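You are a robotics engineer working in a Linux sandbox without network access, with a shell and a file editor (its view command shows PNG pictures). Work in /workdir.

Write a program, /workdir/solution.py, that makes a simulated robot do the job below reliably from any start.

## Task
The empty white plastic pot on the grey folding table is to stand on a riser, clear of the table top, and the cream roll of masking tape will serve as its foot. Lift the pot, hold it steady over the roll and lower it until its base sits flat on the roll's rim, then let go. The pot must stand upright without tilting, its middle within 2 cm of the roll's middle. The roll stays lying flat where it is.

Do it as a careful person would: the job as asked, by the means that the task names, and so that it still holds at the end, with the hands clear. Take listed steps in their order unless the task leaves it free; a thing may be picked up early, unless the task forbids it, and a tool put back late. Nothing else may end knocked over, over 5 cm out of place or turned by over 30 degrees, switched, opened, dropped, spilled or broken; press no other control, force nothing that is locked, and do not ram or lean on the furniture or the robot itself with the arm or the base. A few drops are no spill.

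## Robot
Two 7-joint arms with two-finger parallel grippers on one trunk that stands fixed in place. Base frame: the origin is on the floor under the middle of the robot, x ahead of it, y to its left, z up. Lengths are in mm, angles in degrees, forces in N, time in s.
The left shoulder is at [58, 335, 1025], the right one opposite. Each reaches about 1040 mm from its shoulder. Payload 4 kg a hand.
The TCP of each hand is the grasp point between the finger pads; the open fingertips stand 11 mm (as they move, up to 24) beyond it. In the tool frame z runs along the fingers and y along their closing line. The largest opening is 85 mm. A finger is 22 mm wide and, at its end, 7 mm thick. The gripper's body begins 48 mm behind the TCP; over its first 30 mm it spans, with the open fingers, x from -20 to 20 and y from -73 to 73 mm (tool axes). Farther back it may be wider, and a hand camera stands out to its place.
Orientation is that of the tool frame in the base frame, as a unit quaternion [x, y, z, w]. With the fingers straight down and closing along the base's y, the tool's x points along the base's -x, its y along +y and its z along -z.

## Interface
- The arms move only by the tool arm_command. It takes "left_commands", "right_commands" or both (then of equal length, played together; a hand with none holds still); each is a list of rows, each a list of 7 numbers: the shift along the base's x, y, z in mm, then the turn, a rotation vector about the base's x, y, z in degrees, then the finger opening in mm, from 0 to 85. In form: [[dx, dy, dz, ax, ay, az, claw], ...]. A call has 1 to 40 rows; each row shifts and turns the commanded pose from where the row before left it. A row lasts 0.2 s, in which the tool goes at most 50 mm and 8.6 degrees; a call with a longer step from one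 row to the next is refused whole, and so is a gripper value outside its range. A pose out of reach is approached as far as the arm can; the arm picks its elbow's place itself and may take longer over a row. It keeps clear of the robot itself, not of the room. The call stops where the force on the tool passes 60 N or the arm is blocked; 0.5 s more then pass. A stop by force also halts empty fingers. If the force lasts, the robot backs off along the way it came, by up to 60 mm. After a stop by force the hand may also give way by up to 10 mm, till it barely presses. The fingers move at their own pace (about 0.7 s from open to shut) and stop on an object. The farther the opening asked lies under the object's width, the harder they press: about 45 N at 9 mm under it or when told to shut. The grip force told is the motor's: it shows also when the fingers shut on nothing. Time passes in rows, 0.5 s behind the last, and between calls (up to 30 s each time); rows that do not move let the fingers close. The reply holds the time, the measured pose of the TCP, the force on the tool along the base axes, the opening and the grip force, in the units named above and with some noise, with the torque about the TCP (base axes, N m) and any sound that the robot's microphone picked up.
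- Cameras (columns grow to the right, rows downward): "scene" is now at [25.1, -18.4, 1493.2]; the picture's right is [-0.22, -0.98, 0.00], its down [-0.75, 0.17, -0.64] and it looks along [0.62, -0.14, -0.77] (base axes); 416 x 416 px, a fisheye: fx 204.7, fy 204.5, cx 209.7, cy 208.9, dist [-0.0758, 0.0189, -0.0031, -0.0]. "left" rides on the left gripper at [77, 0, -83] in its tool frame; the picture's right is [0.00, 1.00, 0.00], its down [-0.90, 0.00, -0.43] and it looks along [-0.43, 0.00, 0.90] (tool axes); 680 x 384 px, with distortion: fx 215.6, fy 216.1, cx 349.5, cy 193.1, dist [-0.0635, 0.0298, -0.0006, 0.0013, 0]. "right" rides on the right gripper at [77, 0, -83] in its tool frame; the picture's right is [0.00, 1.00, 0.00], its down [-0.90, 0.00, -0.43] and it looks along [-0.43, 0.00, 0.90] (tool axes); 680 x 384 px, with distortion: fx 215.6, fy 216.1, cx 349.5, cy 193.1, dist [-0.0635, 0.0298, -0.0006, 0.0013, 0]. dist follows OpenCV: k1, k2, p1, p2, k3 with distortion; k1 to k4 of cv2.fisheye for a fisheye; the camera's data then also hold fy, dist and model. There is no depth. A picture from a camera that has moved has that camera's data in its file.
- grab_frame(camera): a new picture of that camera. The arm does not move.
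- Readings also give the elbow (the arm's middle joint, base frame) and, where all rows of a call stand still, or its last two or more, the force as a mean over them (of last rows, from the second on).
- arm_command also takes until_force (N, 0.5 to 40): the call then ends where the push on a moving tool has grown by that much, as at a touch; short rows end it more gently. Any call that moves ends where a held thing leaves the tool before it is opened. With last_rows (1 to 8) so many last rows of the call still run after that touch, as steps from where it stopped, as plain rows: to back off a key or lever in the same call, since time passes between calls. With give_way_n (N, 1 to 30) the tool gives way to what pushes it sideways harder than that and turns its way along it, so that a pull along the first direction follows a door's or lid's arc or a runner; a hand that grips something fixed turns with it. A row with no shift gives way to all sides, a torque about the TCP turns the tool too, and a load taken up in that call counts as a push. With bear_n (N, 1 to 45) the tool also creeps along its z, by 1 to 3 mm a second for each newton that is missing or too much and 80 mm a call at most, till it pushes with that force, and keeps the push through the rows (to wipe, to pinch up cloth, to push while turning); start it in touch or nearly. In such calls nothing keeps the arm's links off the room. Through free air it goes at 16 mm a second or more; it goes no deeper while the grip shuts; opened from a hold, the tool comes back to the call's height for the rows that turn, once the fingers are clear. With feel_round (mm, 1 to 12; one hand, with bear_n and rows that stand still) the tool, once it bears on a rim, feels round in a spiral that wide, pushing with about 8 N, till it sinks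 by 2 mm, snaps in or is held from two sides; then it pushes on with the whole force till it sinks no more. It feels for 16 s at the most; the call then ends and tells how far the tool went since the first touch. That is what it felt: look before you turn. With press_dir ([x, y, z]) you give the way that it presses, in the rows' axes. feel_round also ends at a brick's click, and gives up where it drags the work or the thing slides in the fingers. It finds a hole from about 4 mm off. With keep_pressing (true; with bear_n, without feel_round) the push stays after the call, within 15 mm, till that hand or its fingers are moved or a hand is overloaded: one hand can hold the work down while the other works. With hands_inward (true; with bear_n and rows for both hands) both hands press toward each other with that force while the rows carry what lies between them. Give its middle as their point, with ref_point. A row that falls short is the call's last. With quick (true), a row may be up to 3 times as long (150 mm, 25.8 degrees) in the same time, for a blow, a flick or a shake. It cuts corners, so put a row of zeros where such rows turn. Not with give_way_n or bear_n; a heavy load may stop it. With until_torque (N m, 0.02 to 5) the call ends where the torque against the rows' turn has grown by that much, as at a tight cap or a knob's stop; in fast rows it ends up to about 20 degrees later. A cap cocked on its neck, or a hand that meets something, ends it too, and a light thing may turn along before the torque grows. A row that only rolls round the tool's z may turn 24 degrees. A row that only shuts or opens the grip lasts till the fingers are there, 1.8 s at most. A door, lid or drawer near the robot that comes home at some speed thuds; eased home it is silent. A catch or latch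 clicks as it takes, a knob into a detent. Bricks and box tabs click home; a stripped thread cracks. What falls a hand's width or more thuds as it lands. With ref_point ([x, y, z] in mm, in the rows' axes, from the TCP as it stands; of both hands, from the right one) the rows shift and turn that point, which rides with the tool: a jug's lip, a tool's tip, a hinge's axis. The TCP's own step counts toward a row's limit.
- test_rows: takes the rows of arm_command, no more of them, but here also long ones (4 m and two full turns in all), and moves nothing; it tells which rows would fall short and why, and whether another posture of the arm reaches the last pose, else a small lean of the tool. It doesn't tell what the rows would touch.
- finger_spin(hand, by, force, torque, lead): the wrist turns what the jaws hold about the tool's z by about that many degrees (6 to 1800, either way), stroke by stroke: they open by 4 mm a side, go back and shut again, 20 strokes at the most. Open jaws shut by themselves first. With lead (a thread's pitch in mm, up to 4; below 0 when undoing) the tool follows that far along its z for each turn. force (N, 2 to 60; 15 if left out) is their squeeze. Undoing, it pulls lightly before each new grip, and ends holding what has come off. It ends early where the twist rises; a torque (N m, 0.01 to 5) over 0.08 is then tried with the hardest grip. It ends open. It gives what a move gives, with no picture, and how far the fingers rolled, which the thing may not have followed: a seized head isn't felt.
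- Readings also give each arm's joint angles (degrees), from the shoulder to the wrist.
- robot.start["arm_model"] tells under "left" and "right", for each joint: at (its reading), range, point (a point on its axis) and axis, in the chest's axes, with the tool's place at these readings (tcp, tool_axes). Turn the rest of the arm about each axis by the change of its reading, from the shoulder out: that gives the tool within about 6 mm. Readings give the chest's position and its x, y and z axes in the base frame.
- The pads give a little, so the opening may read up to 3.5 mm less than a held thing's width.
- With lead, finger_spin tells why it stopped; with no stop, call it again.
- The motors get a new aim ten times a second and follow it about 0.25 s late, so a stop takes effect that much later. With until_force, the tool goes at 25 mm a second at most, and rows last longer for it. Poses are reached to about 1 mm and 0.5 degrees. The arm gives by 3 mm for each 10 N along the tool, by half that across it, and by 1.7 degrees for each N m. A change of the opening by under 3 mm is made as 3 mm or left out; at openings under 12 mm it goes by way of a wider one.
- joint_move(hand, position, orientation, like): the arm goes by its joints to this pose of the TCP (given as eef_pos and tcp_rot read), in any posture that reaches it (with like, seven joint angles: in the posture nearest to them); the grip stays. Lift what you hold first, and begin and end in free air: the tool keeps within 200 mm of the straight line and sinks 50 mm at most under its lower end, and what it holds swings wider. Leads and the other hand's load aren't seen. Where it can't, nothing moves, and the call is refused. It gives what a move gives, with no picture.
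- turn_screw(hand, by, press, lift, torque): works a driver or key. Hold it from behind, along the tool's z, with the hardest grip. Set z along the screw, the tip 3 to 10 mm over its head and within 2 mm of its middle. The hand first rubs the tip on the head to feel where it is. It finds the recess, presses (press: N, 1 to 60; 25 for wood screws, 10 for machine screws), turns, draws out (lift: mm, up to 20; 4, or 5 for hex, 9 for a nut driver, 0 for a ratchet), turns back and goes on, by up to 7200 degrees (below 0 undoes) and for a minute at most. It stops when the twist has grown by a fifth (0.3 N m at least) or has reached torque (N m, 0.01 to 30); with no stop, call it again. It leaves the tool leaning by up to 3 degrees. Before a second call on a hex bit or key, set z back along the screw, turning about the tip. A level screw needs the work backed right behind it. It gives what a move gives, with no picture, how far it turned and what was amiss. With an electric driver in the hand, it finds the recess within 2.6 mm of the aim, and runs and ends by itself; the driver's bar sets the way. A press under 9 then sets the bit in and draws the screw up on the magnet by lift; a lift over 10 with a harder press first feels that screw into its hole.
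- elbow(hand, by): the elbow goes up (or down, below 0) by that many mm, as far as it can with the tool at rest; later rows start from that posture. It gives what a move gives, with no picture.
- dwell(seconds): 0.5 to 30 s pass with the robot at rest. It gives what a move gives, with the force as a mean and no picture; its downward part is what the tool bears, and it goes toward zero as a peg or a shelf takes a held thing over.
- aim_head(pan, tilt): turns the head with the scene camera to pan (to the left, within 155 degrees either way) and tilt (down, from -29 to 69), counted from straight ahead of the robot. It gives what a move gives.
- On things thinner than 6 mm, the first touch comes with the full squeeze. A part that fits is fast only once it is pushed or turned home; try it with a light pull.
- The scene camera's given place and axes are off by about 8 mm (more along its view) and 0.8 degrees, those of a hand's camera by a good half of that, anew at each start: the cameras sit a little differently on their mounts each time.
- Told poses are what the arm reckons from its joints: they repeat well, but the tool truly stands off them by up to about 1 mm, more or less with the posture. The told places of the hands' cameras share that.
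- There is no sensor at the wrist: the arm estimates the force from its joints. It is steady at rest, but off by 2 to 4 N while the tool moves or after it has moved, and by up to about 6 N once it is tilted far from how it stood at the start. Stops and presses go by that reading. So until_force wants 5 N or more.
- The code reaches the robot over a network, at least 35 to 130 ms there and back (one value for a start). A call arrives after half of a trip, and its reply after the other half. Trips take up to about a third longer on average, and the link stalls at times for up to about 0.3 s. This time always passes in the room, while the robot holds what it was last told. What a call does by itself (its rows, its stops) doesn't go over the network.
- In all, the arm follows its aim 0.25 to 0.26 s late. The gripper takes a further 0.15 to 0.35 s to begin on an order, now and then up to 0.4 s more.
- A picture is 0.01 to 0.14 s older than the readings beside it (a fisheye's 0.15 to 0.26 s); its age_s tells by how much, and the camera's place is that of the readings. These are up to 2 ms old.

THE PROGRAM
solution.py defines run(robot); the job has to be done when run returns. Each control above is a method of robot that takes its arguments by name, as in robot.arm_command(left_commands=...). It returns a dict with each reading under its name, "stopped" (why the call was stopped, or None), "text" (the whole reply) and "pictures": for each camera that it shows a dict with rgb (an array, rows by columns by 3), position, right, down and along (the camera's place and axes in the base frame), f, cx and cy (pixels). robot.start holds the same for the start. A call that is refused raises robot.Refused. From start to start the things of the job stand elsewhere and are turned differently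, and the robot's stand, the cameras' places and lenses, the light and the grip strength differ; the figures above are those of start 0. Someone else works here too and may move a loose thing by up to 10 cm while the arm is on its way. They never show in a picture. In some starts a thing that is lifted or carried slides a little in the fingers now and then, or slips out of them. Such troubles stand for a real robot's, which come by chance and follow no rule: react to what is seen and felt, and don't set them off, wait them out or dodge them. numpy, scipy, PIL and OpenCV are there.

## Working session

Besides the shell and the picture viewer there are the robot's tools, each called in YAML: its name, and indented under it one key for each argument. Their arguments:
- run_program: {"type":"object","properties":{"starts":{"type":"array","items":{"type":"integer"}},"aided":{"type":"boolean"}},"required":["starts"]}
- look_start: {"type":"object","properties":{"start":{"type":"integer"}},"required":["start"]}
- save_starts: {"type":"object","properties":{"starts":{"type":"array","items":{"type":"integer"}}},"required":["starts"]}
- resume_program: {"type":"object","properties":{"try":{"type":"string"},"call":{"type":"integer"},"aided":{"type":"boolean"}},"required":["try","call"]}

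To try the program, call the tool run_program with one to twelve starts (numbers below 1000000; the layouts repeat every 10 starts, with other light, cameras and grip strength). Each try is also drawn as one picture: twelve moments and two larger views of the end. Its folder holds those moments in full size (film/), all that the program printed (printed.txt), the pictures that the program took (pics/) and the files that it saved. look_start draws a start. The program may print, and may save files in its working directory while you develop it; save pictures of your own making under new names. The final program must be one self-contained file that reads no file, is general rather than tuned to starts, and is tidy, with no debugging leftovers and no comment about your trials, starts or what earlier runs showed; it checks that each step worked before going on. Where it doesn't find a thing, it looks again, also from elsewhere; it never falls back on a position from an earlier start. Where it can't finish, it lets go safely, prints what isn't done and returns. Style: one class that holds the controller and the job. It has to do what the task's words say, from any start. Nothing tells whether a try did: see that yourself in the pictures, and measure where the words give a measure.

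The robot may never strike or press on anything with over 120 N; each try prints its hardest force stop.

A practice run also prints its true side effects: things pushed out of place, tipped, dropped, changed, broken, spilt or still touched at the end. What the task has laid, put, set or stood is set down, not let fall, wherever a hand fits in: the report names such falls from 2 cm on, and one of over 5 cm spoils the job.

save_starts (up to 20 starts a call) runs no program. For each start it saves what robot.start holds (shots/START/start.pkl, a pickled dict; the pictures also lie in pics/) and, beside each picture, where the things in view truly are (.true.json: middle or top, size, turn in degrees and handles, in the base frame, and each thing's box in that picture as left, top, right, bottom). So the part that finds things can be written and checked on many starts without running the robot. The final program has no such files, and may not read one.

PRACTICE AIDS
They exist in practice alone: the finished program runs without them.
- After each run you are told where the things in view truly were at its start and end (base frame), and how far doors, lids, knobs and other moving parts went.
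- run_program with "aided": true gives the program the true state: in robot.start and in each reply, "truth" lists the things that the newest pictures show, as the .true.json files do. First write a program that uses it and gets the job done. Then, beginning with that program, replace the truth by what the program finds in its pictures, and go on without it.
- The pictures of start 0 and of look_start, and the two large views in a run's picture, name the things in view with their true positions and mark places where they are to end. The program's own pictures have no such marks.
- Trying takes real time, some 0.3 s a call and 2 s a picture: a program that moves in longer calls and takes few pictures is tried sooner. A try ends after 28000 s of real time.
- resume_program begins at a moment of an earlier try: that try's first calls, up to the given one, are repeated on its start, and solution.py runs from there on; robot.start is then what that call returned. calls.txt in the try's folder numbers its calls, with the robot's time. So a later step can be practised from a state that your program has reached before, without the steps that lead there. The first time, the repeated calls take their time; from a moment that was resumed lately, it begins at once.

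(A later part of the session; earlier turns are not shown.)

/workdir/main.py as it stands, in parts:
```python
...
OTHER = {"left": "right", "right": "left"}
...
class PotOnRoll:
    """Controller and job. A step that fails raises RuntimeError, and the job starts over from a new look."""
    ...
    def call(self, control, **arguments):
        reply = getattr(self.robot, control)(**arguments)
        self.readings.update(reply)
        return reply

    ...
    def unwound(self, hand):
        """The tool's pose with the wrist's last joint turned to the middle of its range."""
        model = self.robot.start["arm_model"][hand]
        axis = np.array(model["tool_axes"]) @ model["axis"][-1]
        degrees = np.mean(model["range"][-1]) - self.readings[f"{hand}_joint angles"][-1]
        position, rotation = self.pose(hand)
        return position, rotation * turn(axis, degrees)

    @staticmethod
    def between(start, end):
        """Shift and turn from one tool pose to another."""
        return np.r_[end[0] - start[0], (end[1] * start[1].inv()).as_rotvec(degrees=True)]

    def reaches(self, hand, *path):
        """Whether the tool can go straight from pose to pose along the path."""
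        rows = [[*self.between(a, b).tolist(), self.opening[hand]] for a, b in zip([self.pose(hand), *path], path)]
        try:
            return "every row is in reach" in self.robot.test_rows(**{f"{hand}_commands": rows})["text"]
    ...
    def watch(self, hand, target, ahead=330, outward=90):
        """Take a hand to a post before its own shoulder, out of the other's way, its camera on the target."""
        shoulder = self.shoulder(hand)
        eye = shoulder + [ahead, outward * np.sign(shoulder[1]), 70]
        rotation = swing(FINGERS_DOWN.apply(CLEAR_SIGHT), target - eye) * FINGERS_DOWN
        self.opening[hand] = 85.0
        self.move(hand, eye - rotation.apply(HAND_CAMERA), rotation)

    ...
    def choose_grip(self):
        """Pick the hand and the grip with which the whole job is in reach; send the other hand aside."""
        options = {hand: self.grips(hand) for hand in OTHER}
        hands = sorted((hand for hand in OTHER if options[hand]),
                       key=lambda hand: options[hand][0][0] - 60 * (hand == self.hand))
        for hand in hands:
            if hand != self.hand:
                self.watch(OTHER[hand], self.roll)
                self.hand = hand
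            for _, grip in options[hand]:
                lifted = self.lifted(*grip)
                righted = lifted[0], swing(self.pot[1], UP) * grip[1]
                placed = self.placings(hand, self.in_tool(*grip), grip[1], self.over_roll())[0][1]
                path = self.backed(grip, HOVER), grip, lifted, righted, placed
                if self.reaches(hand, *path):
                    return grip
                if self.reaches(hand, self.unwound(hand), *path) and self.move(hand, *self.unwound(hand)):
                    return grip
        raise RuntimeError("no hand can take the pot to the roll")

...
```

```bash
cd /workdir && cp main.py solution.py && cat runs/017_start508/printed.txt | head -20; cat runs/017_start508/calls.txt | awk '$4!="test_rows"{printf "%s %s %s | ", $1,$2,$4} END{print ""}'; ls; python3 - <<'EOF'
import pickle,glob,numpy as np
for p in sorted(glob.glob('shots/*/start.pkl'),key=lambda s:int(s.split('/')[1])):
    s=pickle.load(open(p,'rb'))
    print(p.split('/')[1], np.round(s['left_joint angles']).astype(int).tolist(), np.round(s['right_joint angles']).astype(int).tolist(), np.round(s['left_elbow']).astype(int).tolist(), np.round(s['right_elbow']).astype(int).tolist())
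print(s['arm_model'])
EOF
```

```text
[[-175.0, 175.0], [-126.0, 126.0], [-175.0, 175.0], [2.0, 145.0], [-175.0, 175.0], [-117.0, 117.0], [-175.0, 175.0]]
1 left [ 465.  281. 1087.] [136.2, -44.7, 78.0, 85.3, 44.7, 101.7, 128.5] [743.  96. 731.]
[[237.0, -136.0, -159.0, -4.0, -1.0, 40.0, 85.0], [6.0, -7.0, -110.0, 0.0, 0.0, 0.0, 85.0], [0.0, 0.0, 77.0, 0.0, 0.0, 0.0, 85.0], [0.0, 0.0, 0.0, -0.0, -0.0, 0.0, 85.0], [-140.0, -109.0, -0.0, 0.0, -0.0, 0.0, 85.0]]
left hand would fall short: row 5 (row 5: joint 1 at its end (1 is at the shoulder); short by 6.0 mm and 0.0 degrees; another posture of the arm reaches the last pose)
2 left [ 465.  281. 1087.] [136.2, -44.7, 78.0, 85.3, 44.7, 101.7, 128.5] [743.  96. 731.]
[[0.0, 0.0, 0.0, -0.0, -0.0, 128.0, 85.0], [237.0, -136.0, -159.0, -0.0, -5.0, -89.0, 85.0], [6.0, -7.0, -110.0, 0.0, 0.0, 0.0, 85.0], [0.0, 0.0, 77.0, 0.0, 0.0, 0.0, 85.0], [0.0, 0.0, 0.0, -0.0, -0.0, 0.0, 85.0], [-140.0, -109.0, -0.0, 0.0, -0.0, 0.0, 85.0]]
left hand would fall short: row 6 (row 6: joint 1 at its end (1 is at the shoulder); short by 6.0 mm and 0.0 degrees; another posture of the arm reaches the last pose)
3 left [ 465.  281. 1087.] [136.2, -44.7, 78.0, 85.3, 44.7, 101.7, 128.5] [743.  96. 731.]
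[[229.0, -144.0, -159.0, -4.0, -2.0, 50.0, 85.0], [7.0, -6.0, -110.0, 0.0, 0.0, 0.0, 85.0], [0.0, 0.0, 77.0, 0.0, 0.0, 0.0, 85.0], [0.0, 0.0, 0.0, -0.0, -0.0, -0.0, 85.0], [-140.0, -109.0, -0.0, 0.0, 0.0, 0.0, 85.0]]
left hand would fall short: row 5 (row 5: joint 1 at its end (1 is at the shoulder); short by 30.0 mm and 0.0 degrees; another posture of the arm reaches the last pose)
10 left [707. 155. 906.] [172.2, -68.4, 105.3, 47.1, 62.1, 89.7, 112.9] [738. 110. 817.]
[[-133.0, -120.0, 0.0, 1.0, -0.0, -0.0, 0.0]]
left hand would fall short: row 1 (row 1: joint 1 at its end (1 is at the shoulder); short by 18.0 mm and 0.0 degrees; another posture of the arm reaches the last pose)
11 left [707. 155. 906.] [172.2, -68.4, 105.3, 47.1, 62.1, 89.7, 112.9] [738. 110. 817.]
[[-116.0, -112.0, 0.0, 1.0, -0.0, -20.0, 0.0]]
left hand would fall short: row 1 (row 1: joint 1 at its end (1 is at the shoulder); short by 12.0 mm and 2.0 degrees; another posture of the arm reaches the last pose)
12 left [707. 155. 906.] [172.2, -68.4, 105.3, 47.1, 62.1, 89.7, 112.9] [738. 110. 817.]
[[-146.0, -133.0, 0.0, 1.0, 0.0, 20.0, 0.0]]
left hand would fall short: row 1 (row 1: joint 1 at its end (1 is at the shoulder); short by 38.0 mm and 4.0 degrees; another posture of the arm reaches the last pose)
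13 left [707. 155. 906.] [172.2, -68.4, 105.3, 47.1, 62.1, 89.7, 112.9] [738. 110. 817.]
1 0.1 grab_frame | 2 0.1 grab_frame | 3 0.2 grab_frame | 4 3.0 aim_head | 5 6.8 arm_command | 15 9.9 arm_command | 16 9.9 grab_frame | 17 11.2 arm_command | 18 11.2 grab_frame | 19 14.7 arm_command | 20 16.1 arm_command | 21 17.6 arm_command | 22 17.7 grab_frame | 32 19.5 arm_command | 33 25.9 arm_command | 34 27.2 arm_command | 35 29.4 arm_command | 36 29.4 grab_frame | 37 29.5 grab_frame | 38 29.5 grab_frame | 39 39.2 aim_head | 49 40.8 arm_command | 50 40.8 grab_frame | 51 42.1 arm_command | 52 42.1 grab_frame | 53 45.6 arm_command | 54 47.1 arm_command | 55 48.6 arm_command | 56 48.7 grab_frame | 66 50.2 arm_command | 67 56.5 arm_command | 68 57.8 arm_command | 69 60.0 arm_command | 70 60.0 grab_frame | 71 60.1 grab_frame | 72 60.1 grab_frame | 73 69.7 aim_head | 87 71.2 arm_command | 88 71.3 grab_frame | 89 72.5 arm_command | 90 72.6 grab_frame | 91 74.2 arm_command | 92 74.3 grab_frame | 93 74.3 grab_frame | 94 74.4 grab_frame | 95 84.2 aim_head | 137 88.5 arm_command | 138 88.5 grab_frame | 139 89.8 arm_command | 140 89.8 grab_frame | 141 93.3 arm_command | 142 94.6 arm_command | 143 96.1 arm_command | 145 97.7 arm_command | 146 104.0 arm_command | 147 105.3 arm_command | 148 107.5 arm_command | 149 107.5 grab_frame | 150 107.6 grab_frame | 151 107.7 grab_frame | 152 117.3 aim_head | 170 120.3 arm_command | 171 120.4 grab_frame | 172 121.8 arm_command | 173 121.8 grab_frame | 174 125.3 arm_command | 175 126.7 arm_command | 176 128.2 arm_command | 177 128.2 grab_frame | 179 131.8 arm_command | 180 131.8 grab_frame | 181 135.5 arm_command | 182 135.6 grab_frame | 183 137.3 arm_command | 184 139.6 arm_command | 185 140.3 arm_command | 186 140.3 grab_frame | 187 144.0 arm_command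 | 
collect.py
data.py
harness.py
m508.png
main.py
mk.sh
montage.py
pics
probe_tail.py
runs
shots
sol_v1.py
solution.py
start0
t1.py
t10.py
t11.py
t2.py
t3.py
t4.py
t5.py
t6.py
t7.py
t8.py
t9.py
view
vis.py
vis0.py
0 [-20, 10, -45, 89, 7, 84, 155] [-22, 17, -57, 83, 14, 88, 145] [122, 361, 1440] [164, -380, 1430]
1 [9, 17, -25, 78, 7, 86, 147] [-46, 34, -84, 89, 34, 88, 141] [180, 316, 1428] [212, -502, 1378]
2 [-13, 24, -41, 79, 15, 83, 153] [-9, 15, -41, 86, 10, 83, 148] [218, 375, 1412] [160, -354, 1433]
3 [-33, 34, -76, 81, 33, 90, 139] [0, 20, -39, 82, 12, 82, 141] [246, 462, 1379] [201, -337, 1421]
4 [1, 33, -37, 77, 19, 77, 143] [-17, 31, -53, 84, 25, 77, 142] [285, 334, 1381] [262, -400, 1387]
5 [-40, 30, -75, 85, 29, 87, 145] [-21, 17, -57, 83, 14, 88, 144] [210, 467, 1393] [166, -379, 1429]
6 [-8, 14, -39, 85, 8, 84, 150] [-32, 34, -70, 89, 32, 80, 140] [153, 351, 1435] [248, -459, 1379]
7 [-26, 31, -67, 79, 29, 88, 142] [-3, 19, -39, 84, 12, 82, 143] [247, 433, 1388] [190, -343, 1425]
8 [-14, 11, -40, 89, 7, 82, 153] [-10, 14, -41, 88, 9, 82, 149] [134, 355, 1438] [156, -355, 1434]
9 [-19, 33, -48, 80, 24, 78, 150] [-29, 17, -64, 89, 15, 83, 144] [270, 409, 1381] [159, -396, 1429]
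10 [-12, 30, -48, 80, 22, 80, 144] [-20, 25, -50, 81, 19, 82, 150] [260, 380, 1392] [221, -398, 1408]
11 [-1, 19, -38, 82, 12, 83, 142] [-28, 33, -66, 87, 30, 80, 140] [193, 339, 1424] [253, -443, 1382]
12 [-38, 26, -70, 82, 24, 88, 150] [-13, 19, -51, 85, 15, 83, 142] [193, 448, 1406] [187, -367, 1424]
13 [-15, 26, -46, 82, 19, 79, 149] [-15, 20, -53, 88, 16, 80, 141] [234, 385, 1404] [190, -373, 1423]
14 [-20, 26, -49, 84, 19, 79, 150] [-29, 18, -65, 88, 16, 84, 143] [224, 397, 1407] [165, -398, 1427]
15 [-24, 29, -55, 89, 24, 74, 146] [-4, 32, -39, 79, 20, 76, 144] [239, 418, 1395] [276, -350, 1385]
16 [-21, 19, -60, 86, 17, 85, 141] [-21, 26, -49, 90, 21, 73, 150] [182, 387, 1424] [228, -404, 1404]
17 [-36, 36, -76, 91, 35, 81, 137] [2, 18, -36, 78, 11, 87, 144] [249, 482, 1369] [189, -333, 1425]
18 [-40, 24, -69, 81, 22, 90, 153] [-14, 29, -46, 86, 21, 74, 146] [180, 445, 1412] [251, -385, 1396]
19 [10, 20, -28, 74, 9, 89, 143] [-34, 30, -72, 82, 29, 88, 144] [199, 310, 1422] [226, -453, 1391]
300 [-35, 31, -71, 87, 30, 83, 142] [1, 33, -38, 76, 20, 78, 142] [229, 460, 1388] [286, -334, 1380]
301 [-9, 19, -46, 88, 14, 79, 142] [-40, 29, -76, 84, 29, 89, 146] [188, 359, 1425] [206, -469, 1394]
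302 [-10, 27, -41, 82, 18, 77, 149] [-1, 30, -35, 77, 17, 79, 146] [244, 371, 1401] [266, -340, 1391]
303 [-20, 25, -50, 84, 19, 80, 150] [-26, 19, -63, 88, 17, 84, 142] [222, 399, 1407] [173, -395, 1425]
304 [5, 19, -33, 80, 10, 84, 143] [-14, 12, -42, 87, 8, 85, 152] [195, 325, 1423] [137, -357, 1438]
305 [-28, 34, -66, 88, 31, 79, 139] [-10, 14, -41, 85, 9, 84, 148] [257, 445, 1378] [158, -354, 1433]
306 [-2, 13, -31, 83, 6, 86, 152] [-38, 26, -71, 81, 25, 90, 149] [149, 340, 1436] [197, -451, 1404]
307 [-34, 40, -79, 90, 39, 83, 133] [13, 18, -22, 75, 7, 88, 146] [273, 488, 1352] [187, -306, 1425]
308 [-41, 27, -70, 90, 26, 81, 148] [-6, 31, -43, 76, 21, 82, 144] [196, 461, 1401] [270, -359, 1389]
309 [-8, 28, -41, 81, 18, 78, 147] [-21, 18, -56, 87, 15, 83, 144] [252, 365, 1397] [171, -381, 1428]
310 [-11, 25, -39, 82, 16, 78, 151] [-24, 34, -65, 85, 32, 80, 138] [232, 370, 1407] [269, -435, 1375]
311 [1, 18, -35, 81, 10, 84, 145] [-43, 27, -75, 83, 26, 90, 149] [183, 335, 1427] [187, -462, 1404]
312 [-4, 14, -35, 88, 8, 80, 149] [-8, 15, -41, 84, 10, 84, 147] [161, 344, 1433] [164, -352, 1432]
313 [-3, 14, -33, 86, 8, 81, 149] [-1, 31, -38, 73, 19, 82, 144] [161, 341, 1433] [273, -340, 1388]
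314 [-4, 29, -38, 78, 18, 79, 147] [-14, 12, -42, 86, 8, 85, 152] [259, 352, 1395] [139, -356, 1437]
315 [-35, 35, -76, 89, 34, 83, 138] [9, 20, -28, 80, 10, 83, 142] [248, 476, 1372] [202, -313, 1421]
316 [-5, 20, -43, 85, 13, 81, 142] [-19, 34, -60, 82, 29, 81, 139] [195, 348, 1423] [274, -414, 1378]
317 [-6, 27, -37, 78, 16, 80, 149] [-16, 29, -53, 78, 23, 84, 145] [249, 355, 1400] [251, -393, 1395]
318 [-5, 8, -27, 87, 4, 85, 158] [0, 21, -40, 81, 14, 83, 140] [116, 341, 1442] [206, -338, 1420]
319 [0, 31, -35, 77, 17, 78, 145] [-35, 33, -72, 90, 32, 81, 141] [271, 338, 1389] [237, -467, 1381]
{'left': {'at': [-0.35, 30.58, -35.2, 76.97, 17.44, 77.83, 145.28], 'range': [[-175.0, 175.0], [-126.0, 126.0], [-175.0, 175.0], [2.0, 145.0], [-175.0, 175.0], [-117.0, 117.0], [-175.0, 175.0]], 'point': [[60.0, 330.0, -128.4], [60.0, 335.4, 0.0], [167.0, 342.4, 181.1], [270.8, 337.8, 364.1], [435.2, 216.5, 322.0], [520.2, 157.4, 299.7], [520.1, 157.2, 132.2]], 'axis': [[0.0, 0.0, -1.0], [-0.0061, 1.0, 0.0], [0.5087, 0.0031, 0.8609], [0.4913, 0.8201, -0.2933], [0.8035, -0.5568, -0.2109], [0.5695, 0.822, -0.0004], [-0.0002, -0.0003, -1.0]], 'slides': [False, False, False, False, False, False, False], 'tcp': [520.0, 157.2, -9.8], 'tool_axes': [[-1.0, -0.0001, 0.0002], [-0.0001, 1.0, -0.0003], [-0.0002, -0.0003, -1.0]]}, 'right': {'at': [-35.28, 32.89, -72.0, 89.62, 31.54, 80.66, 140.78], 'range': [[-175.0, 175.0], [-126.0, 126.0], [-175.0, 175.0], [2.0, 145.0], [-175.0, 175.0], [-117.0, 117.0], [-175.0, 175.0]], 'point': [[60.0, -330.0, -128.4], [56.9, -334.4, 0.0], [146.5, -405.6, 176.7], [236.7, -467.0, 356.6], [392.9, -332.3, 326.1], [473.7, -266.0, 308.9], [473.6, -265.9, 141.5]], 'axis': [[0.0, 0.0, 1.0], [0.5776, 0.8163, 0.0], [-0.4432, 0.3136, -0.8398], [-0.4735, 0.7135, 0.5164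], [-0.764, -0.6244, 0.1622], [-0.6328, 0.7743, 0.0002], [0.0001, -0.0003, 1.0]], 'slides': [False, False, False, False, False, False, False], 'tcp': [473.6, -265.8, -0.6], 'tool_axes': [[-1.0, -0.0005, 0.0001], [-0.0005, 1.0, 0.0003], [-0.0001, 0.0003, -1.0]]}}
```

View /workdir/runs/017_start508/film.png

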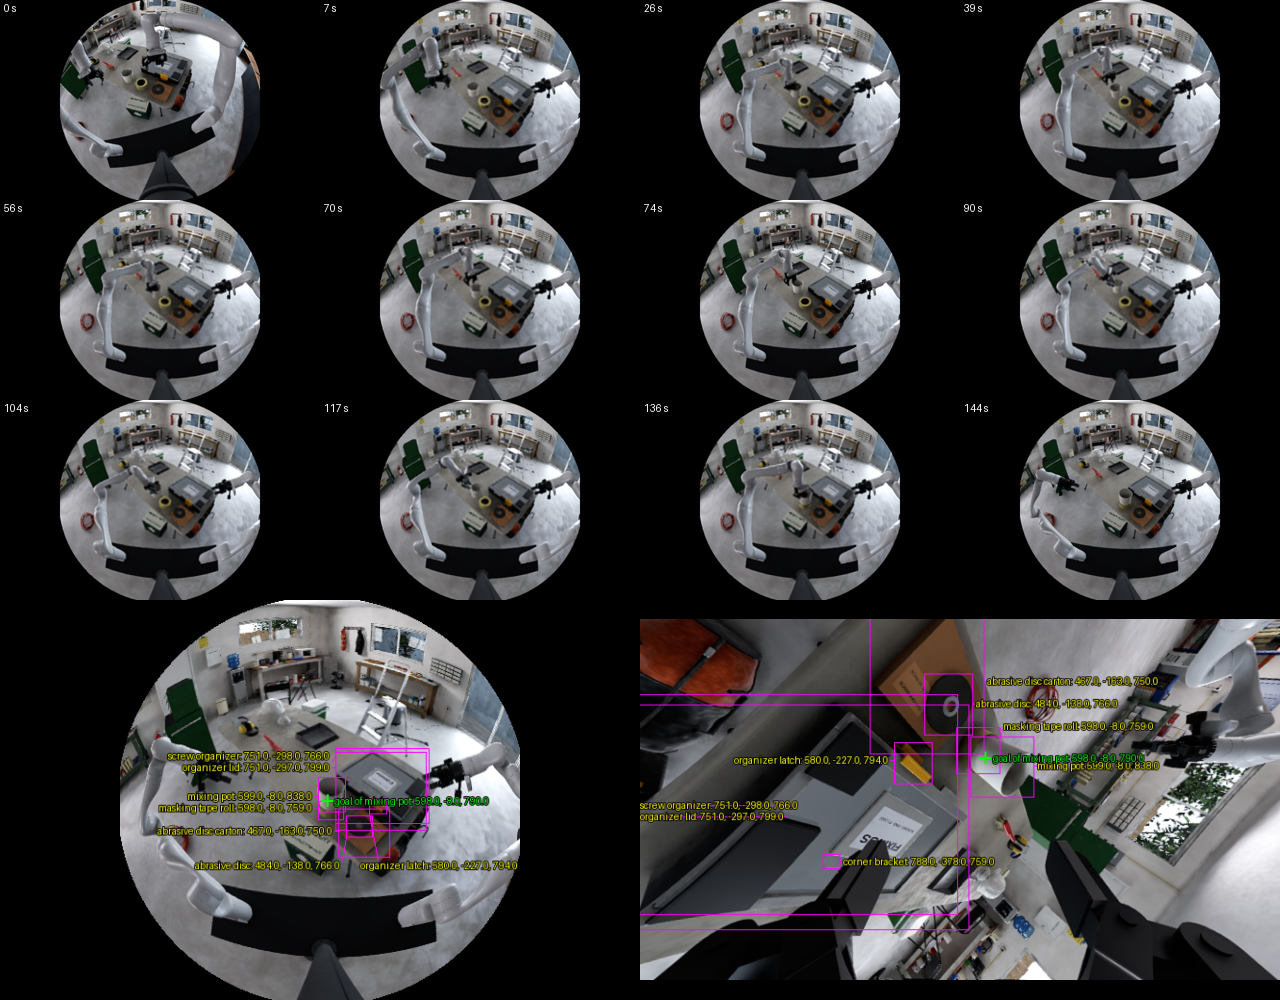

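save_starts:
  starts: [508,600,601,602,603,604,605,606,607,608,609,610,611,612,613,614,615,616,617,618]

```text
shots/508: start.pkl, pics/000_scene.true.json, pics/000_right.true.json, pics/000_left.true.json
shots/600: start.pkl, pics/000_scene.true.json, pics/000_right.true.json, pics/000_left.true.json
shots/601: start.pkl, pics/000_scene.true.json, pics/000_right.true.json, pics/000_left.true.json
shots/602: start.pkl, pics/000_scene.true.json, pics/000_right.true.json, pics/000_left.true.json
shots/603: start.pkl, pics/000_scene.true.json, pics/000_right.true.json, pics/000_left.true.json
shots/604: start.pkl, pics/000_scene.true.json, pics/000_right.true.json, pics/000_left.true.json
shots/605: start.pkl, pics/000_scene.true.json, pics/000_right.true.json, pics/000_left.true.json
shots/606: start.pkl, pics/000_scene.true.json, pics/000_right.true.json, pics/000_left.true.json
shots/607: start.pkl, pics/000_scene.true.json, pics/000_right.true.json, pics/000_left.true.json
shots/608: start.pkl, pics/000_scene.true.json, pics/000_right.true.json, pics/000_left.true.json
shots/609: start.pkl, pics/000_scene.true.json, pics/000_right.true.json, pics/000_left.true.json
shots/610: start.pkl, pics/000_scene.true.json, pics/000_right.true.json, pics/000_left.true.json
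shots/611: start.pkl, pics/000_scene.true.json, pics/000_right.true.json, pics/000_left.true.json
shots/612: start.pkl, pics/000_scene.true.json, pics/000_right.true.json, pics/000_left.true.json
shots/613: start.pkl, pics/000_scene.true.json, pics/000_right.true.json, pics/000_left.true.json
shots/614: start.pkl, pics/000_scene.true.json, pics/000_right.true.json, pics/000_left.true.json
shots/615: start.pkl, pics/000_scene.true.json, pics/000_right.true.json, pics/000_left.true.json
shots/616: start.pkl, pics/000_scene.true.json, pics/000_right.true.json, pics/000_left.true.json
shots/617: start.pkl, pics/000_scene.true.json, pics/000_right.true.json, pics/000_left.true.json
shots/618: start.pkl, pics/000_scene.true.json, pics/000_right.true.json, pics/000_left.true.json
```

save_starts:
  starts: [619,620,621,622,623,624,625,626,627,628,629,630,631,632,633,634,635,636,637,638]

```text
shots/619: start.pkl, pics/000_scene.true.json, pics/000_right.true.json, pics/000_left.true.json
shots/620: start.pkl, pics/000_scene.true.json, pics/000_right.true.json, pics/000_left.true.json
shots/621: start.pkl, pics/000_scene.true.json, pics/000_right.true.json, pics/000_left.true.json
shots/622: start.pkl, pics/000_scene.true.json, pics/000_right.true.json, pics/000_left.true.json
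shots/623: start.pkl, pics/000_scene.true.json, pics/000_right.true.json, pics/000_left.true.json
shots/624: start.pkl, pics/000_scene.true.json, pics/000_right.true.json, pics/000_left.true.json
shots/625: start.pkl, pics/000_scene.true.json, pics/000_right.true.json, pics/000_left.true.json
shots/626: start.pkl, pics/000_scene.true.json, pics/000_right.true.json, pics/000_left.true.json
shots/627: start.pkl, pics/000_scene.true.json, pics/000_right.true.json, pics/000_left.true.json
shots/628: start.pkl, pics/000_scene.true.json, pics/000_right.true.json, pics/000_left.true.json
shots/629: start.pkl, pics/000_scene.true.json, pics/000_right.true.json, pics/000_left.true.json
shots/630: start.pkl, pics/000_scene.true.json, pics/000_right.true.json, pics/000_left.true.json
shots/631: start.pkl, pics/000_scene.true.json, pics/000_right.true.json, pics/000_left.true.json
shots/632: start.pkl, pics/000_scene.true.json, pics/000_right.true.json, pics/000_left.true.json
shots/633: start.pkl, pics/000_scene.true.json, pics/000_right.true.json, pics/000_left.true.json
shots/634: start.pkl, pics/000_scene.true.json, pics/000_right.true.json, pics/000_left.true.json
shots/635: start.pkl, pics/000_scene.true.json, pics/000_right.true.json, pics/000_left.true.json
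shots/636: start.pkl, pics/000_scene.true.json, pics/000_right.true.json, pics/000_left.true.json
shots/637: start.pkl, pics/000_scene.true.json, pics/000_right.true.json, pics/000_left.true.json
shots/638: start.pkl, pics/000_scene.true.json, pics/000_right.true.json, pics/000_left.true.json
```

save_starts:
  starts: [639,640,641,642,643,644,645,646,647,648,649,650,651,652,653,654,655,656,657,658]

```text
shots/639: start.pkl, pics/000_scene.true.json, pics/000_right.true.json, pics/000_left.true.json
shots/640: start.pkl, pics/000_scene.true.json, pics/000_right.true.json, pics/000_left.true.json
shots/641: start.pkl, pics/000_scene.true.json, pics/000_right.true.json, pics/000_left.true.json
shots/642: start.pkl, pics/000_scene.true.json, pics/000_right.true.json, pics/000_left.true.json
shots/643: start.pkl, pics/000_scene.true.json, pics/000_right.true.json, pics/000_left.true.json
shots/644: start.pkl, pics/000_scene.true.json, pics/000_right.true.json, pics/000_left.true.json
shots/645: start.pkl, pics/000_scene.true.json, pics/000_right.true.json, pics/000_left.true.json
shots/646: start.pkl, pics/000_scene.true.json, pics/000_right.true.json, pics/000_left.true.json
shots/647: start.pkl, pics/000_scene.true.json, pics/000_right.true.json, pics/000_left.true.json
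shots/648: start.pkl, pics/000_scene.true.json, pics/000_right.true.json, pics/000_left.true.json
shots/649: start.pkl, pics/000_scene.true.json, pics/000_right.true.json, pics/000_left.true.json
shots/650: start.pkl, pics/000_scene.true.json, pics/000_right.true.json, pics/000_left.true.json
shots/651: start.pkl, pics/000_scene.true.json, pics/000_right.true.json, pics/000_left.true.json
shots/652: start.pkl, pics/000_scene.true.json, pics/000_right.true.json, pics/000_left.true.json
shots/653: start.pkl, pics/000_scene.true.json, pics/000_right.true.json, pics/000_left.true.json
shots/654: start.pkl, pics/000_scene.true.json, pics/000_right.true.json, pics/000_left.true.json
shots/655: start.pkl, pics/000_scene.true.json, pics/000_right.true.json, pics/000_left.true.json
shots/656: start.pkl, pics/000_scene.true.json, pics/000_right.true.json, pics/000_left.true.json
shots/657: start.pkl, pics/000_scene.true.json, pics/000_right.true.json, pics/000_left.true.json
shots/658: start.pkl, pics/000_scene.true.json, pics/000_right.true.json, pics/000_left.true.json
```

```bash
cd /workdir && python3 - <<'EOF'
import pickle,glob,numpy as np
A=[]
for p in sorted(glob.glob('shots/*/start.pkl'),key=lambda s:int(s.split('/')[1])):
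    s=pickle.load(open(p,'rb'))
    for h in ('left','right'):
        a=np.array(s[h+'_joint angles']); A.append(a)
        if abs(a[0])>50 or a[1]<5 or abs(a[4])>45 or a[5]<60 or a[6]<120 or a[2]>0:
            print(p.split('/')[1],h,np.round(a).astype(int).tolist(),np.round(s[h+'_eef_pos']),np.round(s[h+'_elbow']))
A=np.array(A);print(len(A),A.min(0),A.max(0))
EOF
cat data.py; cat t11.py; cat harness.py; cat mk.sh
```

```text
508 left [136, -45, 78, 85, 45, 102, 128] [ 465.  281. 1087.] [ 278.  524. 1328.]
604 right [133, -29, 84, 93, 29, 91, 130] [ 402. -225. 1094.] [ 203. -468. 1396.]
611 right [31, 32, 56, 83, -27, 79, -154] [ 541. -346. 1005.] [ 261. -218. 1377.]
625 left [133, -40, 69, 93, 38, 101, 118] [ 390.  244. 1105.] [ 249.  518. 1350.]
651 right [32, 32, 56, 84, -27, 78, -154] [ 538. -345. 1003.] [ 259. -217. 1378.]
200 [ -48.3  -44.7  -89.6   70.6  -26.9   72.1 -154.2] [136.2  42.   83.6  93.2  44.7 101.7 168.3]
import pickle,glob,numpy as np,cv2
def logs(pattern='runs/003_*'):
    for d in sorted(glob.glob(pattern)):
        try: yield d.split('/')[-1],pickle.load(open(d+'/log.pkl','rb'))
        except FileNotFoundError: pass
def bgr(p): return np.ascontiguousarray(np.asarray(p['rgb'])[...,::-1])
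import pickle,json,glob,sys
from main import *
class R: pass
for s in map(int,sys.argv[1:]):
    st=pickle.load(open(f'shots/{s}/start.pkl','rb')); t={}
    for f in glob.glob(f'shots/{s}/pics/*.true.json'):
        d=json.load(open(f)); d=d if isinstance(d,list) else d.get('things',d)
        for o in d: t[o['name']]=o
    views=[make_view(st['pictures'][c]) for c in ('scene','left','right')]
    roll=roll_anywhere(views)
    if roll is None: print(s,'NO ROLL'); continue
    feet,axes=standing_poses(WORK_MIDDLE,WORK_RADIUS,8,roll)
    r=pot_among(views,feet[feet[:,2]==roll[2]],axes,8)
    tp=np.array(t['mixing pot']['centre'])-[0,0,55]
    print(s,(roll-t['masking tape roll']['centre']+[0,0,24]).round(),r and (round(float(r[0]),2),(r[1][0]-tp).round().tolist()))

# ---------------- practice harness
import pickle, traceback
MODE = __MODE__

class Logged:
    def __init__(self, robot):
        self._r = robot; self.start = robot.start; self.Refused = robot.Refused
        self.f = open('log.txt', 'w'); self.truth = {}
    def note(self, s):
        self.f.write(s + '\n'); self.f.flush()
    def __getattr__(self, name):
        def call(**kw):
            try:
                r = getattr(self._r, name)(**kw)
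            except Exception as e:
                self.note(f'{name} REFUSED {e}'); raise
            st = [f.name for f in traceback.extract_stack() if f.name not in ('call', 'move', 'run', 'look', '<module>', '<listcomp>', '_run_code', '_run_module_as_main')][-2:]
            s = f"{r.get('t','')} {name} {'/'.join(st)}"
            if name == 'arm_command':
                h = 'left' if 'left_commands' in kw else 'right'
                s += f" {h[0]} n={len(kw[h+'_commands'])} pos={np.round(r[h+'_eef_pos']).tolist()} w={r[h+'_width']} F={r[h+'_ft_force']} stop={r['stopped'] and r['stopped'][:70]}"
                snd = [l for l in r['text'].split('\n') if 'sound' in l.lower() or 'thud' in l.lower()]
                if snd: s += str(snd)
            if name == 'test_rows': s += ' ' + r['text'][:150].replace('\n', ' ')
            if name == 'grab_frame':
                s += ' ' + kw['camera']
                for t in r.get('truth', []) or []:
                    if t['name'] in ('mixing pot', 'masking tape roll'):
                        s += f" {t['name'][-4:]}={np.round(t['centre']).tolist()} t{t['tilt']}"
            self.note(s)
            return r
        return call

class Trial(PotOnRoll):
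    carries = 0
    def carry(self, position, rotation):
        self.carries += 1
        if self.carries == self.drop_at:
            p, r = self.pose(self.hand)
            c = self.between((p, r), (position, rotation)) * self.frac
            self.move(self.hand, p + c[:3], Rotation.from_rotvec(c[3:], degrees=True) * r, step=16)
            self.set_jaws(40.0); self.move(self.hand, *self.backed(self.pose(self.hand), 45)); self.set_jaws(0.0)
            position, rotation = self.pose(self.hand)
            self.robot.note(f'DROPPED at {self.frac}')
        super().carry(position, rotation)
    fooled = True
    def carry_to(self, foot):
        if not self.fooled:
            self.fooled = True
            latch = [np.array(t['centre']) for t in self.robot.start['truth'] if t['name'] == 'organizer latch'][0]
            while True:
                d = turn(UP, self.rng.uniform(0, 360)).apply(TOOL_X) * self.rng.uniform(40, 100)
                if apart(self.roll + d, latch) > 135: break
            print('roll seems off by', d.round())
            self.roll += d; foot = self.over_roll()
        super().carry_to(foot)
    def survey(self):
        super().survey()
        self.robot.note(f'  survey: roll {self.roll.round()} pot {self.pot[0].round()} {self.pot[1].round(2)}')
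    def see_resting_pot(self):
        s = super().see_resting_pot()
        self.robot.note(f'  rest: shift {s} pot {self.pot[0].round()} {self.pot[1].round(2)} table {self.roll[2]:.0f}')
        return s
    def see_held_pot(self):
        v = super().see_held_pot()
        self.robot.note(f'  held: pot {self.pot[0].round()} tilt {tilt(self.pot[1]):.1f} roll {self.roll.round()}')
        return v

def run(robot):
    job = Trial(Logged(robot))
    rng = np.random.default_rng(int(abs(sum(robot.start['left_eef_pos'])) * 10 + robot.start['pictures']['scene']['f'] * 1000))
    job.rng = rng; job.drop_at = 99
    if MODE[0] == 'roll':
        job.fooled = False
    elif MODE[0] == 'far':
        job.survey()
        goal = job.first_place + turn(UP, rng.uniform(*MODE[1:])).apply(TOOL_X) * 100
        job.over_roll = lambda: np.r_[goal[:2], job.roll[2] + 40]
        job.take_pot()
        job.carry_to(np.r_[goal[:2], job.over_roll()[2]]); job.lower_to(job.roll[2]); job.let_go()
        print('pot put at', goal.round())
        for h in OTHER:
            job.opening[h] = 85.0
            job.move(h, np.array(robot.start[h + '_eef_pos']), FINGERS_DOWN)
        old = job; job = Trial(old.robot); job.readings = old.readings; job.drop_at = 99
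    else:
        job.drop_at, job.frac = MODE[0], round(rng.uniform(*MODE[1:]), 2)
        print('drop', job.drop_at, job.frac)
    job.run()
#!/bin/bash
cat /workdir/main.py > /workdir/solution.py
sed "s/__MODE__/$1/" /workdir/harness.py >> /workdir/solution.py
```

```bash
cd /workdir && cp main.py sol_v2.py && python3 - <<'EOF'
s=open('main.py').read()
s=s.replace('''    @staticmethod
    def between(start, end):''','''    def ease_shoulder(self, hand):
        """If the arm's first joint is nearer its end than its middle, change to the shoulder's mirror posture."""
        first, second, third, *rest = self.readings[f"{hand}_joint angles"]
        if abs(first) <= 90:
            return
        mirrored = [float(first - np.copysign(180, first)), -second, float(third - np.copysign(180, third)), *rest]
        try:
            self.call("joint_move", hand=hand, position=self.readings[f"{hand}_eef_pos"],
                      orientation=self.readings[f"{hand}_tcp_rot"], like=mirrored)
        except self.robot.Refused:
            print(f"The {hand} arm has to work on with its shoulder as it stands.")

    @staticmethod
    def between(start, end):''')
s=s.replace('''                self.watch(OTHER[hand], self.roll)
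                self.hand = hand
''','''                self.watch(OTHER[hand], self.roll)
                self.ease_shoulder(hand)
                self.hand = hand
''')
open('main.py','w').write(s)
EOF
cat > probe_tail.py <<'EOF'


def run(robot):
    class R:
        def __getattr__(self, name):
            return getattr(robot, name)
        def joint_move(self, **k):
            h = k['hand']
            print('before', h, job.readings[f'{h}_joint angles'], job.readings[f'{h}_eef_pos'])
            try:
                r = robot.joint_move(**k)
            except robot.Refused as e:
                print('refused', e); raise
            print('after', r[f'{h}_joint angles'], r[f'{h}_eef_pos'], r['stopped'], r['text'][:300].replace('\n', ' '))
            return r
    job = PotOnRoll(robot)
    job.robot = R()
    job.run()
    print(job.hand, job.readings['left_joint angles'], job.readings['right_joint angles'])
EOF
cat main.py probe_tail.py > solution.py; nproc; seq 600 658 | xargs -n 15 -P 4 python3 t11.py | sort
```

```text
2
600 [ 3. -4.  1.] (1.56, [1.0, -4.0, 2.0])
601 [9. 5. 0.] (1.88, [-3.0, -0.0, 2.0])
602 [-3. -0.  4.] (2.04, [-4.0, -5.0, 2.0])
603 [ 5.  7. -6.] (1.31, [2.0, -3.0, -4.0])
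604 [6. 0. 0.] (1.81, [1.0, -8.0, 2.0])
605 [-0.  5.  6.] (1.57, [-0.0, 3.0, 7.0])
606 [ 4.  1. -1.] (1.37, [4.0, -3.0, 2.0])
607 [ 0. -0. -5.] (1.78, [0.0, -5.0, -2.0])
608 [-0. -1. -7.] (1.25, [10.0, 5.0, -4.0])
609 [ 6. -3. -6.] (1.21, [-1.0, -1.0, -7.0])
610 [ 4.  5. -8.] (1.46, [2.0, 5.0, -6.0])
611 [-1.  3. -4.] (1.64, [-1.0, 0.0, -3.0])
612 [ 5. -5. -1.] (1.62, [1.0, 6.0, 3.0])
613 [ 9. -2.  2.] (1.31, [7.0, 5.0, 4.0])
614 [ 11.  -2. -11.] (1.6, [10.0, -1.0, -6.0])
615 [ 7.  9. -4.] (1.36, [-2.0, 6.0, -2.0])
616 [ 3. -8. -8.] (1.4, [6.0, -3.0, -5.0])
617 [ 6. -0. -3.] (1.83, [1.0, -1.0, -1.0])
618 [  9.  -2. -15.] (1.26, [19.0, -11.0, -14.0])
619 [  7.  -2. -14.] (1.44, [10.0, -3.0, -13.0])
620 [15.  4. -7.] (1.64, [11.0, 16.0, -7.0])
621 [ 5.  5. -3.] (1.76, [1.0, 10.0, 0.0])
622 [ 6.  4. -6.] (1.59, [1.0, -10.0, -3.0])
623 [ 4. -4. -2.] (1.52, [6.0, 7.0, -0.0])
624 [ 9.  7. -6.] (1.83, [11.0, -4.0, -3.0])
625 [  3.  -6. -12.] (1.18, [6.0, -7.0, -11.0])
626 [  2.  -7. -10.] (1.71, [7.0, 0.0, -9.0])
627 [-0.  3. -4.] (1.65, [7.0, 2.0, -1.0])
628 [-2.  1. -4.] (1.46, [-2.0, 1.0, -5.0])
629 [  8. -10. -10.] (1.36, [6.0, -10.0, -8.0])
630 [ 5.  3. -2.] (1.49, [0.0, -2.0, -0.0])
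631 [7. 3. 8.] (1.76, [-3.0, -2.0, 7.0])
632 [ 8. -0. -1.] (1.72, [4.0, -5.0, 2.0])
633 [-3. -5. -2.] (1.62, [-1.0, -1.0, -1.0])
634 [ 3.  6. -7.] (1.7, [4.0, 5.0, -5.0])
635 [  9.   2. -10.] (1.61, [4.0, 7.0, -9.0])
636 [ 1. -4.  3.] (1.38, [-1.0, -11.0, 3.0])
637 [  2.   3. -12.] (1.56, [6.0, -3.0, -11.0])
638 [ 5. -5. -4.] (1.56, [1.0, -2.0, -4.0])
639 [ 9.  3. -7.] (1.57, [7.0, -2.0, -5.0])
640 [  6.   6. -12.] (1.95, [1.0, -6.0, -10.0])
641 [ 2. -2. -5.] (1.92, [-0.0, -3.0, -3.0])
642 [  6.   5. -16.] (1.65, [4.0, 5.0, -14.0])
643 [ 1.  6. -9.] (1.5, [4.0, 9.0, -8.0])
644 [1. 9. 2.] (1.08, [-11.0, -0.0, 3.0])
645 [ 3. -1. -4.] (1.3, [0.0, 2.0, -1.0])
646 [ 9. -1. -5.] (1.43, [13.0, 1.0, -2.0])
647 [-1.  7.  2.] (1.61, [-7.0, -1.0, 5.0])
648 [  4.   4. -10.] (1.53, [6.0, 2.0, -8.0])
649 [-1.  6. -5.] (1.39, [7.0, 2.0, -4.0])
650 [-1.  2. -4.] (1.71, [5.0, 10.0, -3.0])
651 [ 6.  4. -4.] (1.7, [6.0, 2.0, -4.0])
652 [ 5. -1. -6.] (1.69, [5.0, -2.0, -6.0])
653 [ 6.  4. -8.] (1.52, [-4.0, -4.0, -7.0])
654 [ 4.  0. -7.] (1.75, [-0.0, 0.0, -5.0])
655 [-3.  5. -1.] (1.34, [-7.0, 0.0, 0.0])
656 [6. 0. 1.] (1.16, [2.0, 2.0, 1.0])
657 [ 3.  4. -1.] (1.75, [6.0, 4.0, 1.0])
658 [ 2. -5.  2.] (1.51, [-10.0, -0.0, 2.0])
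```

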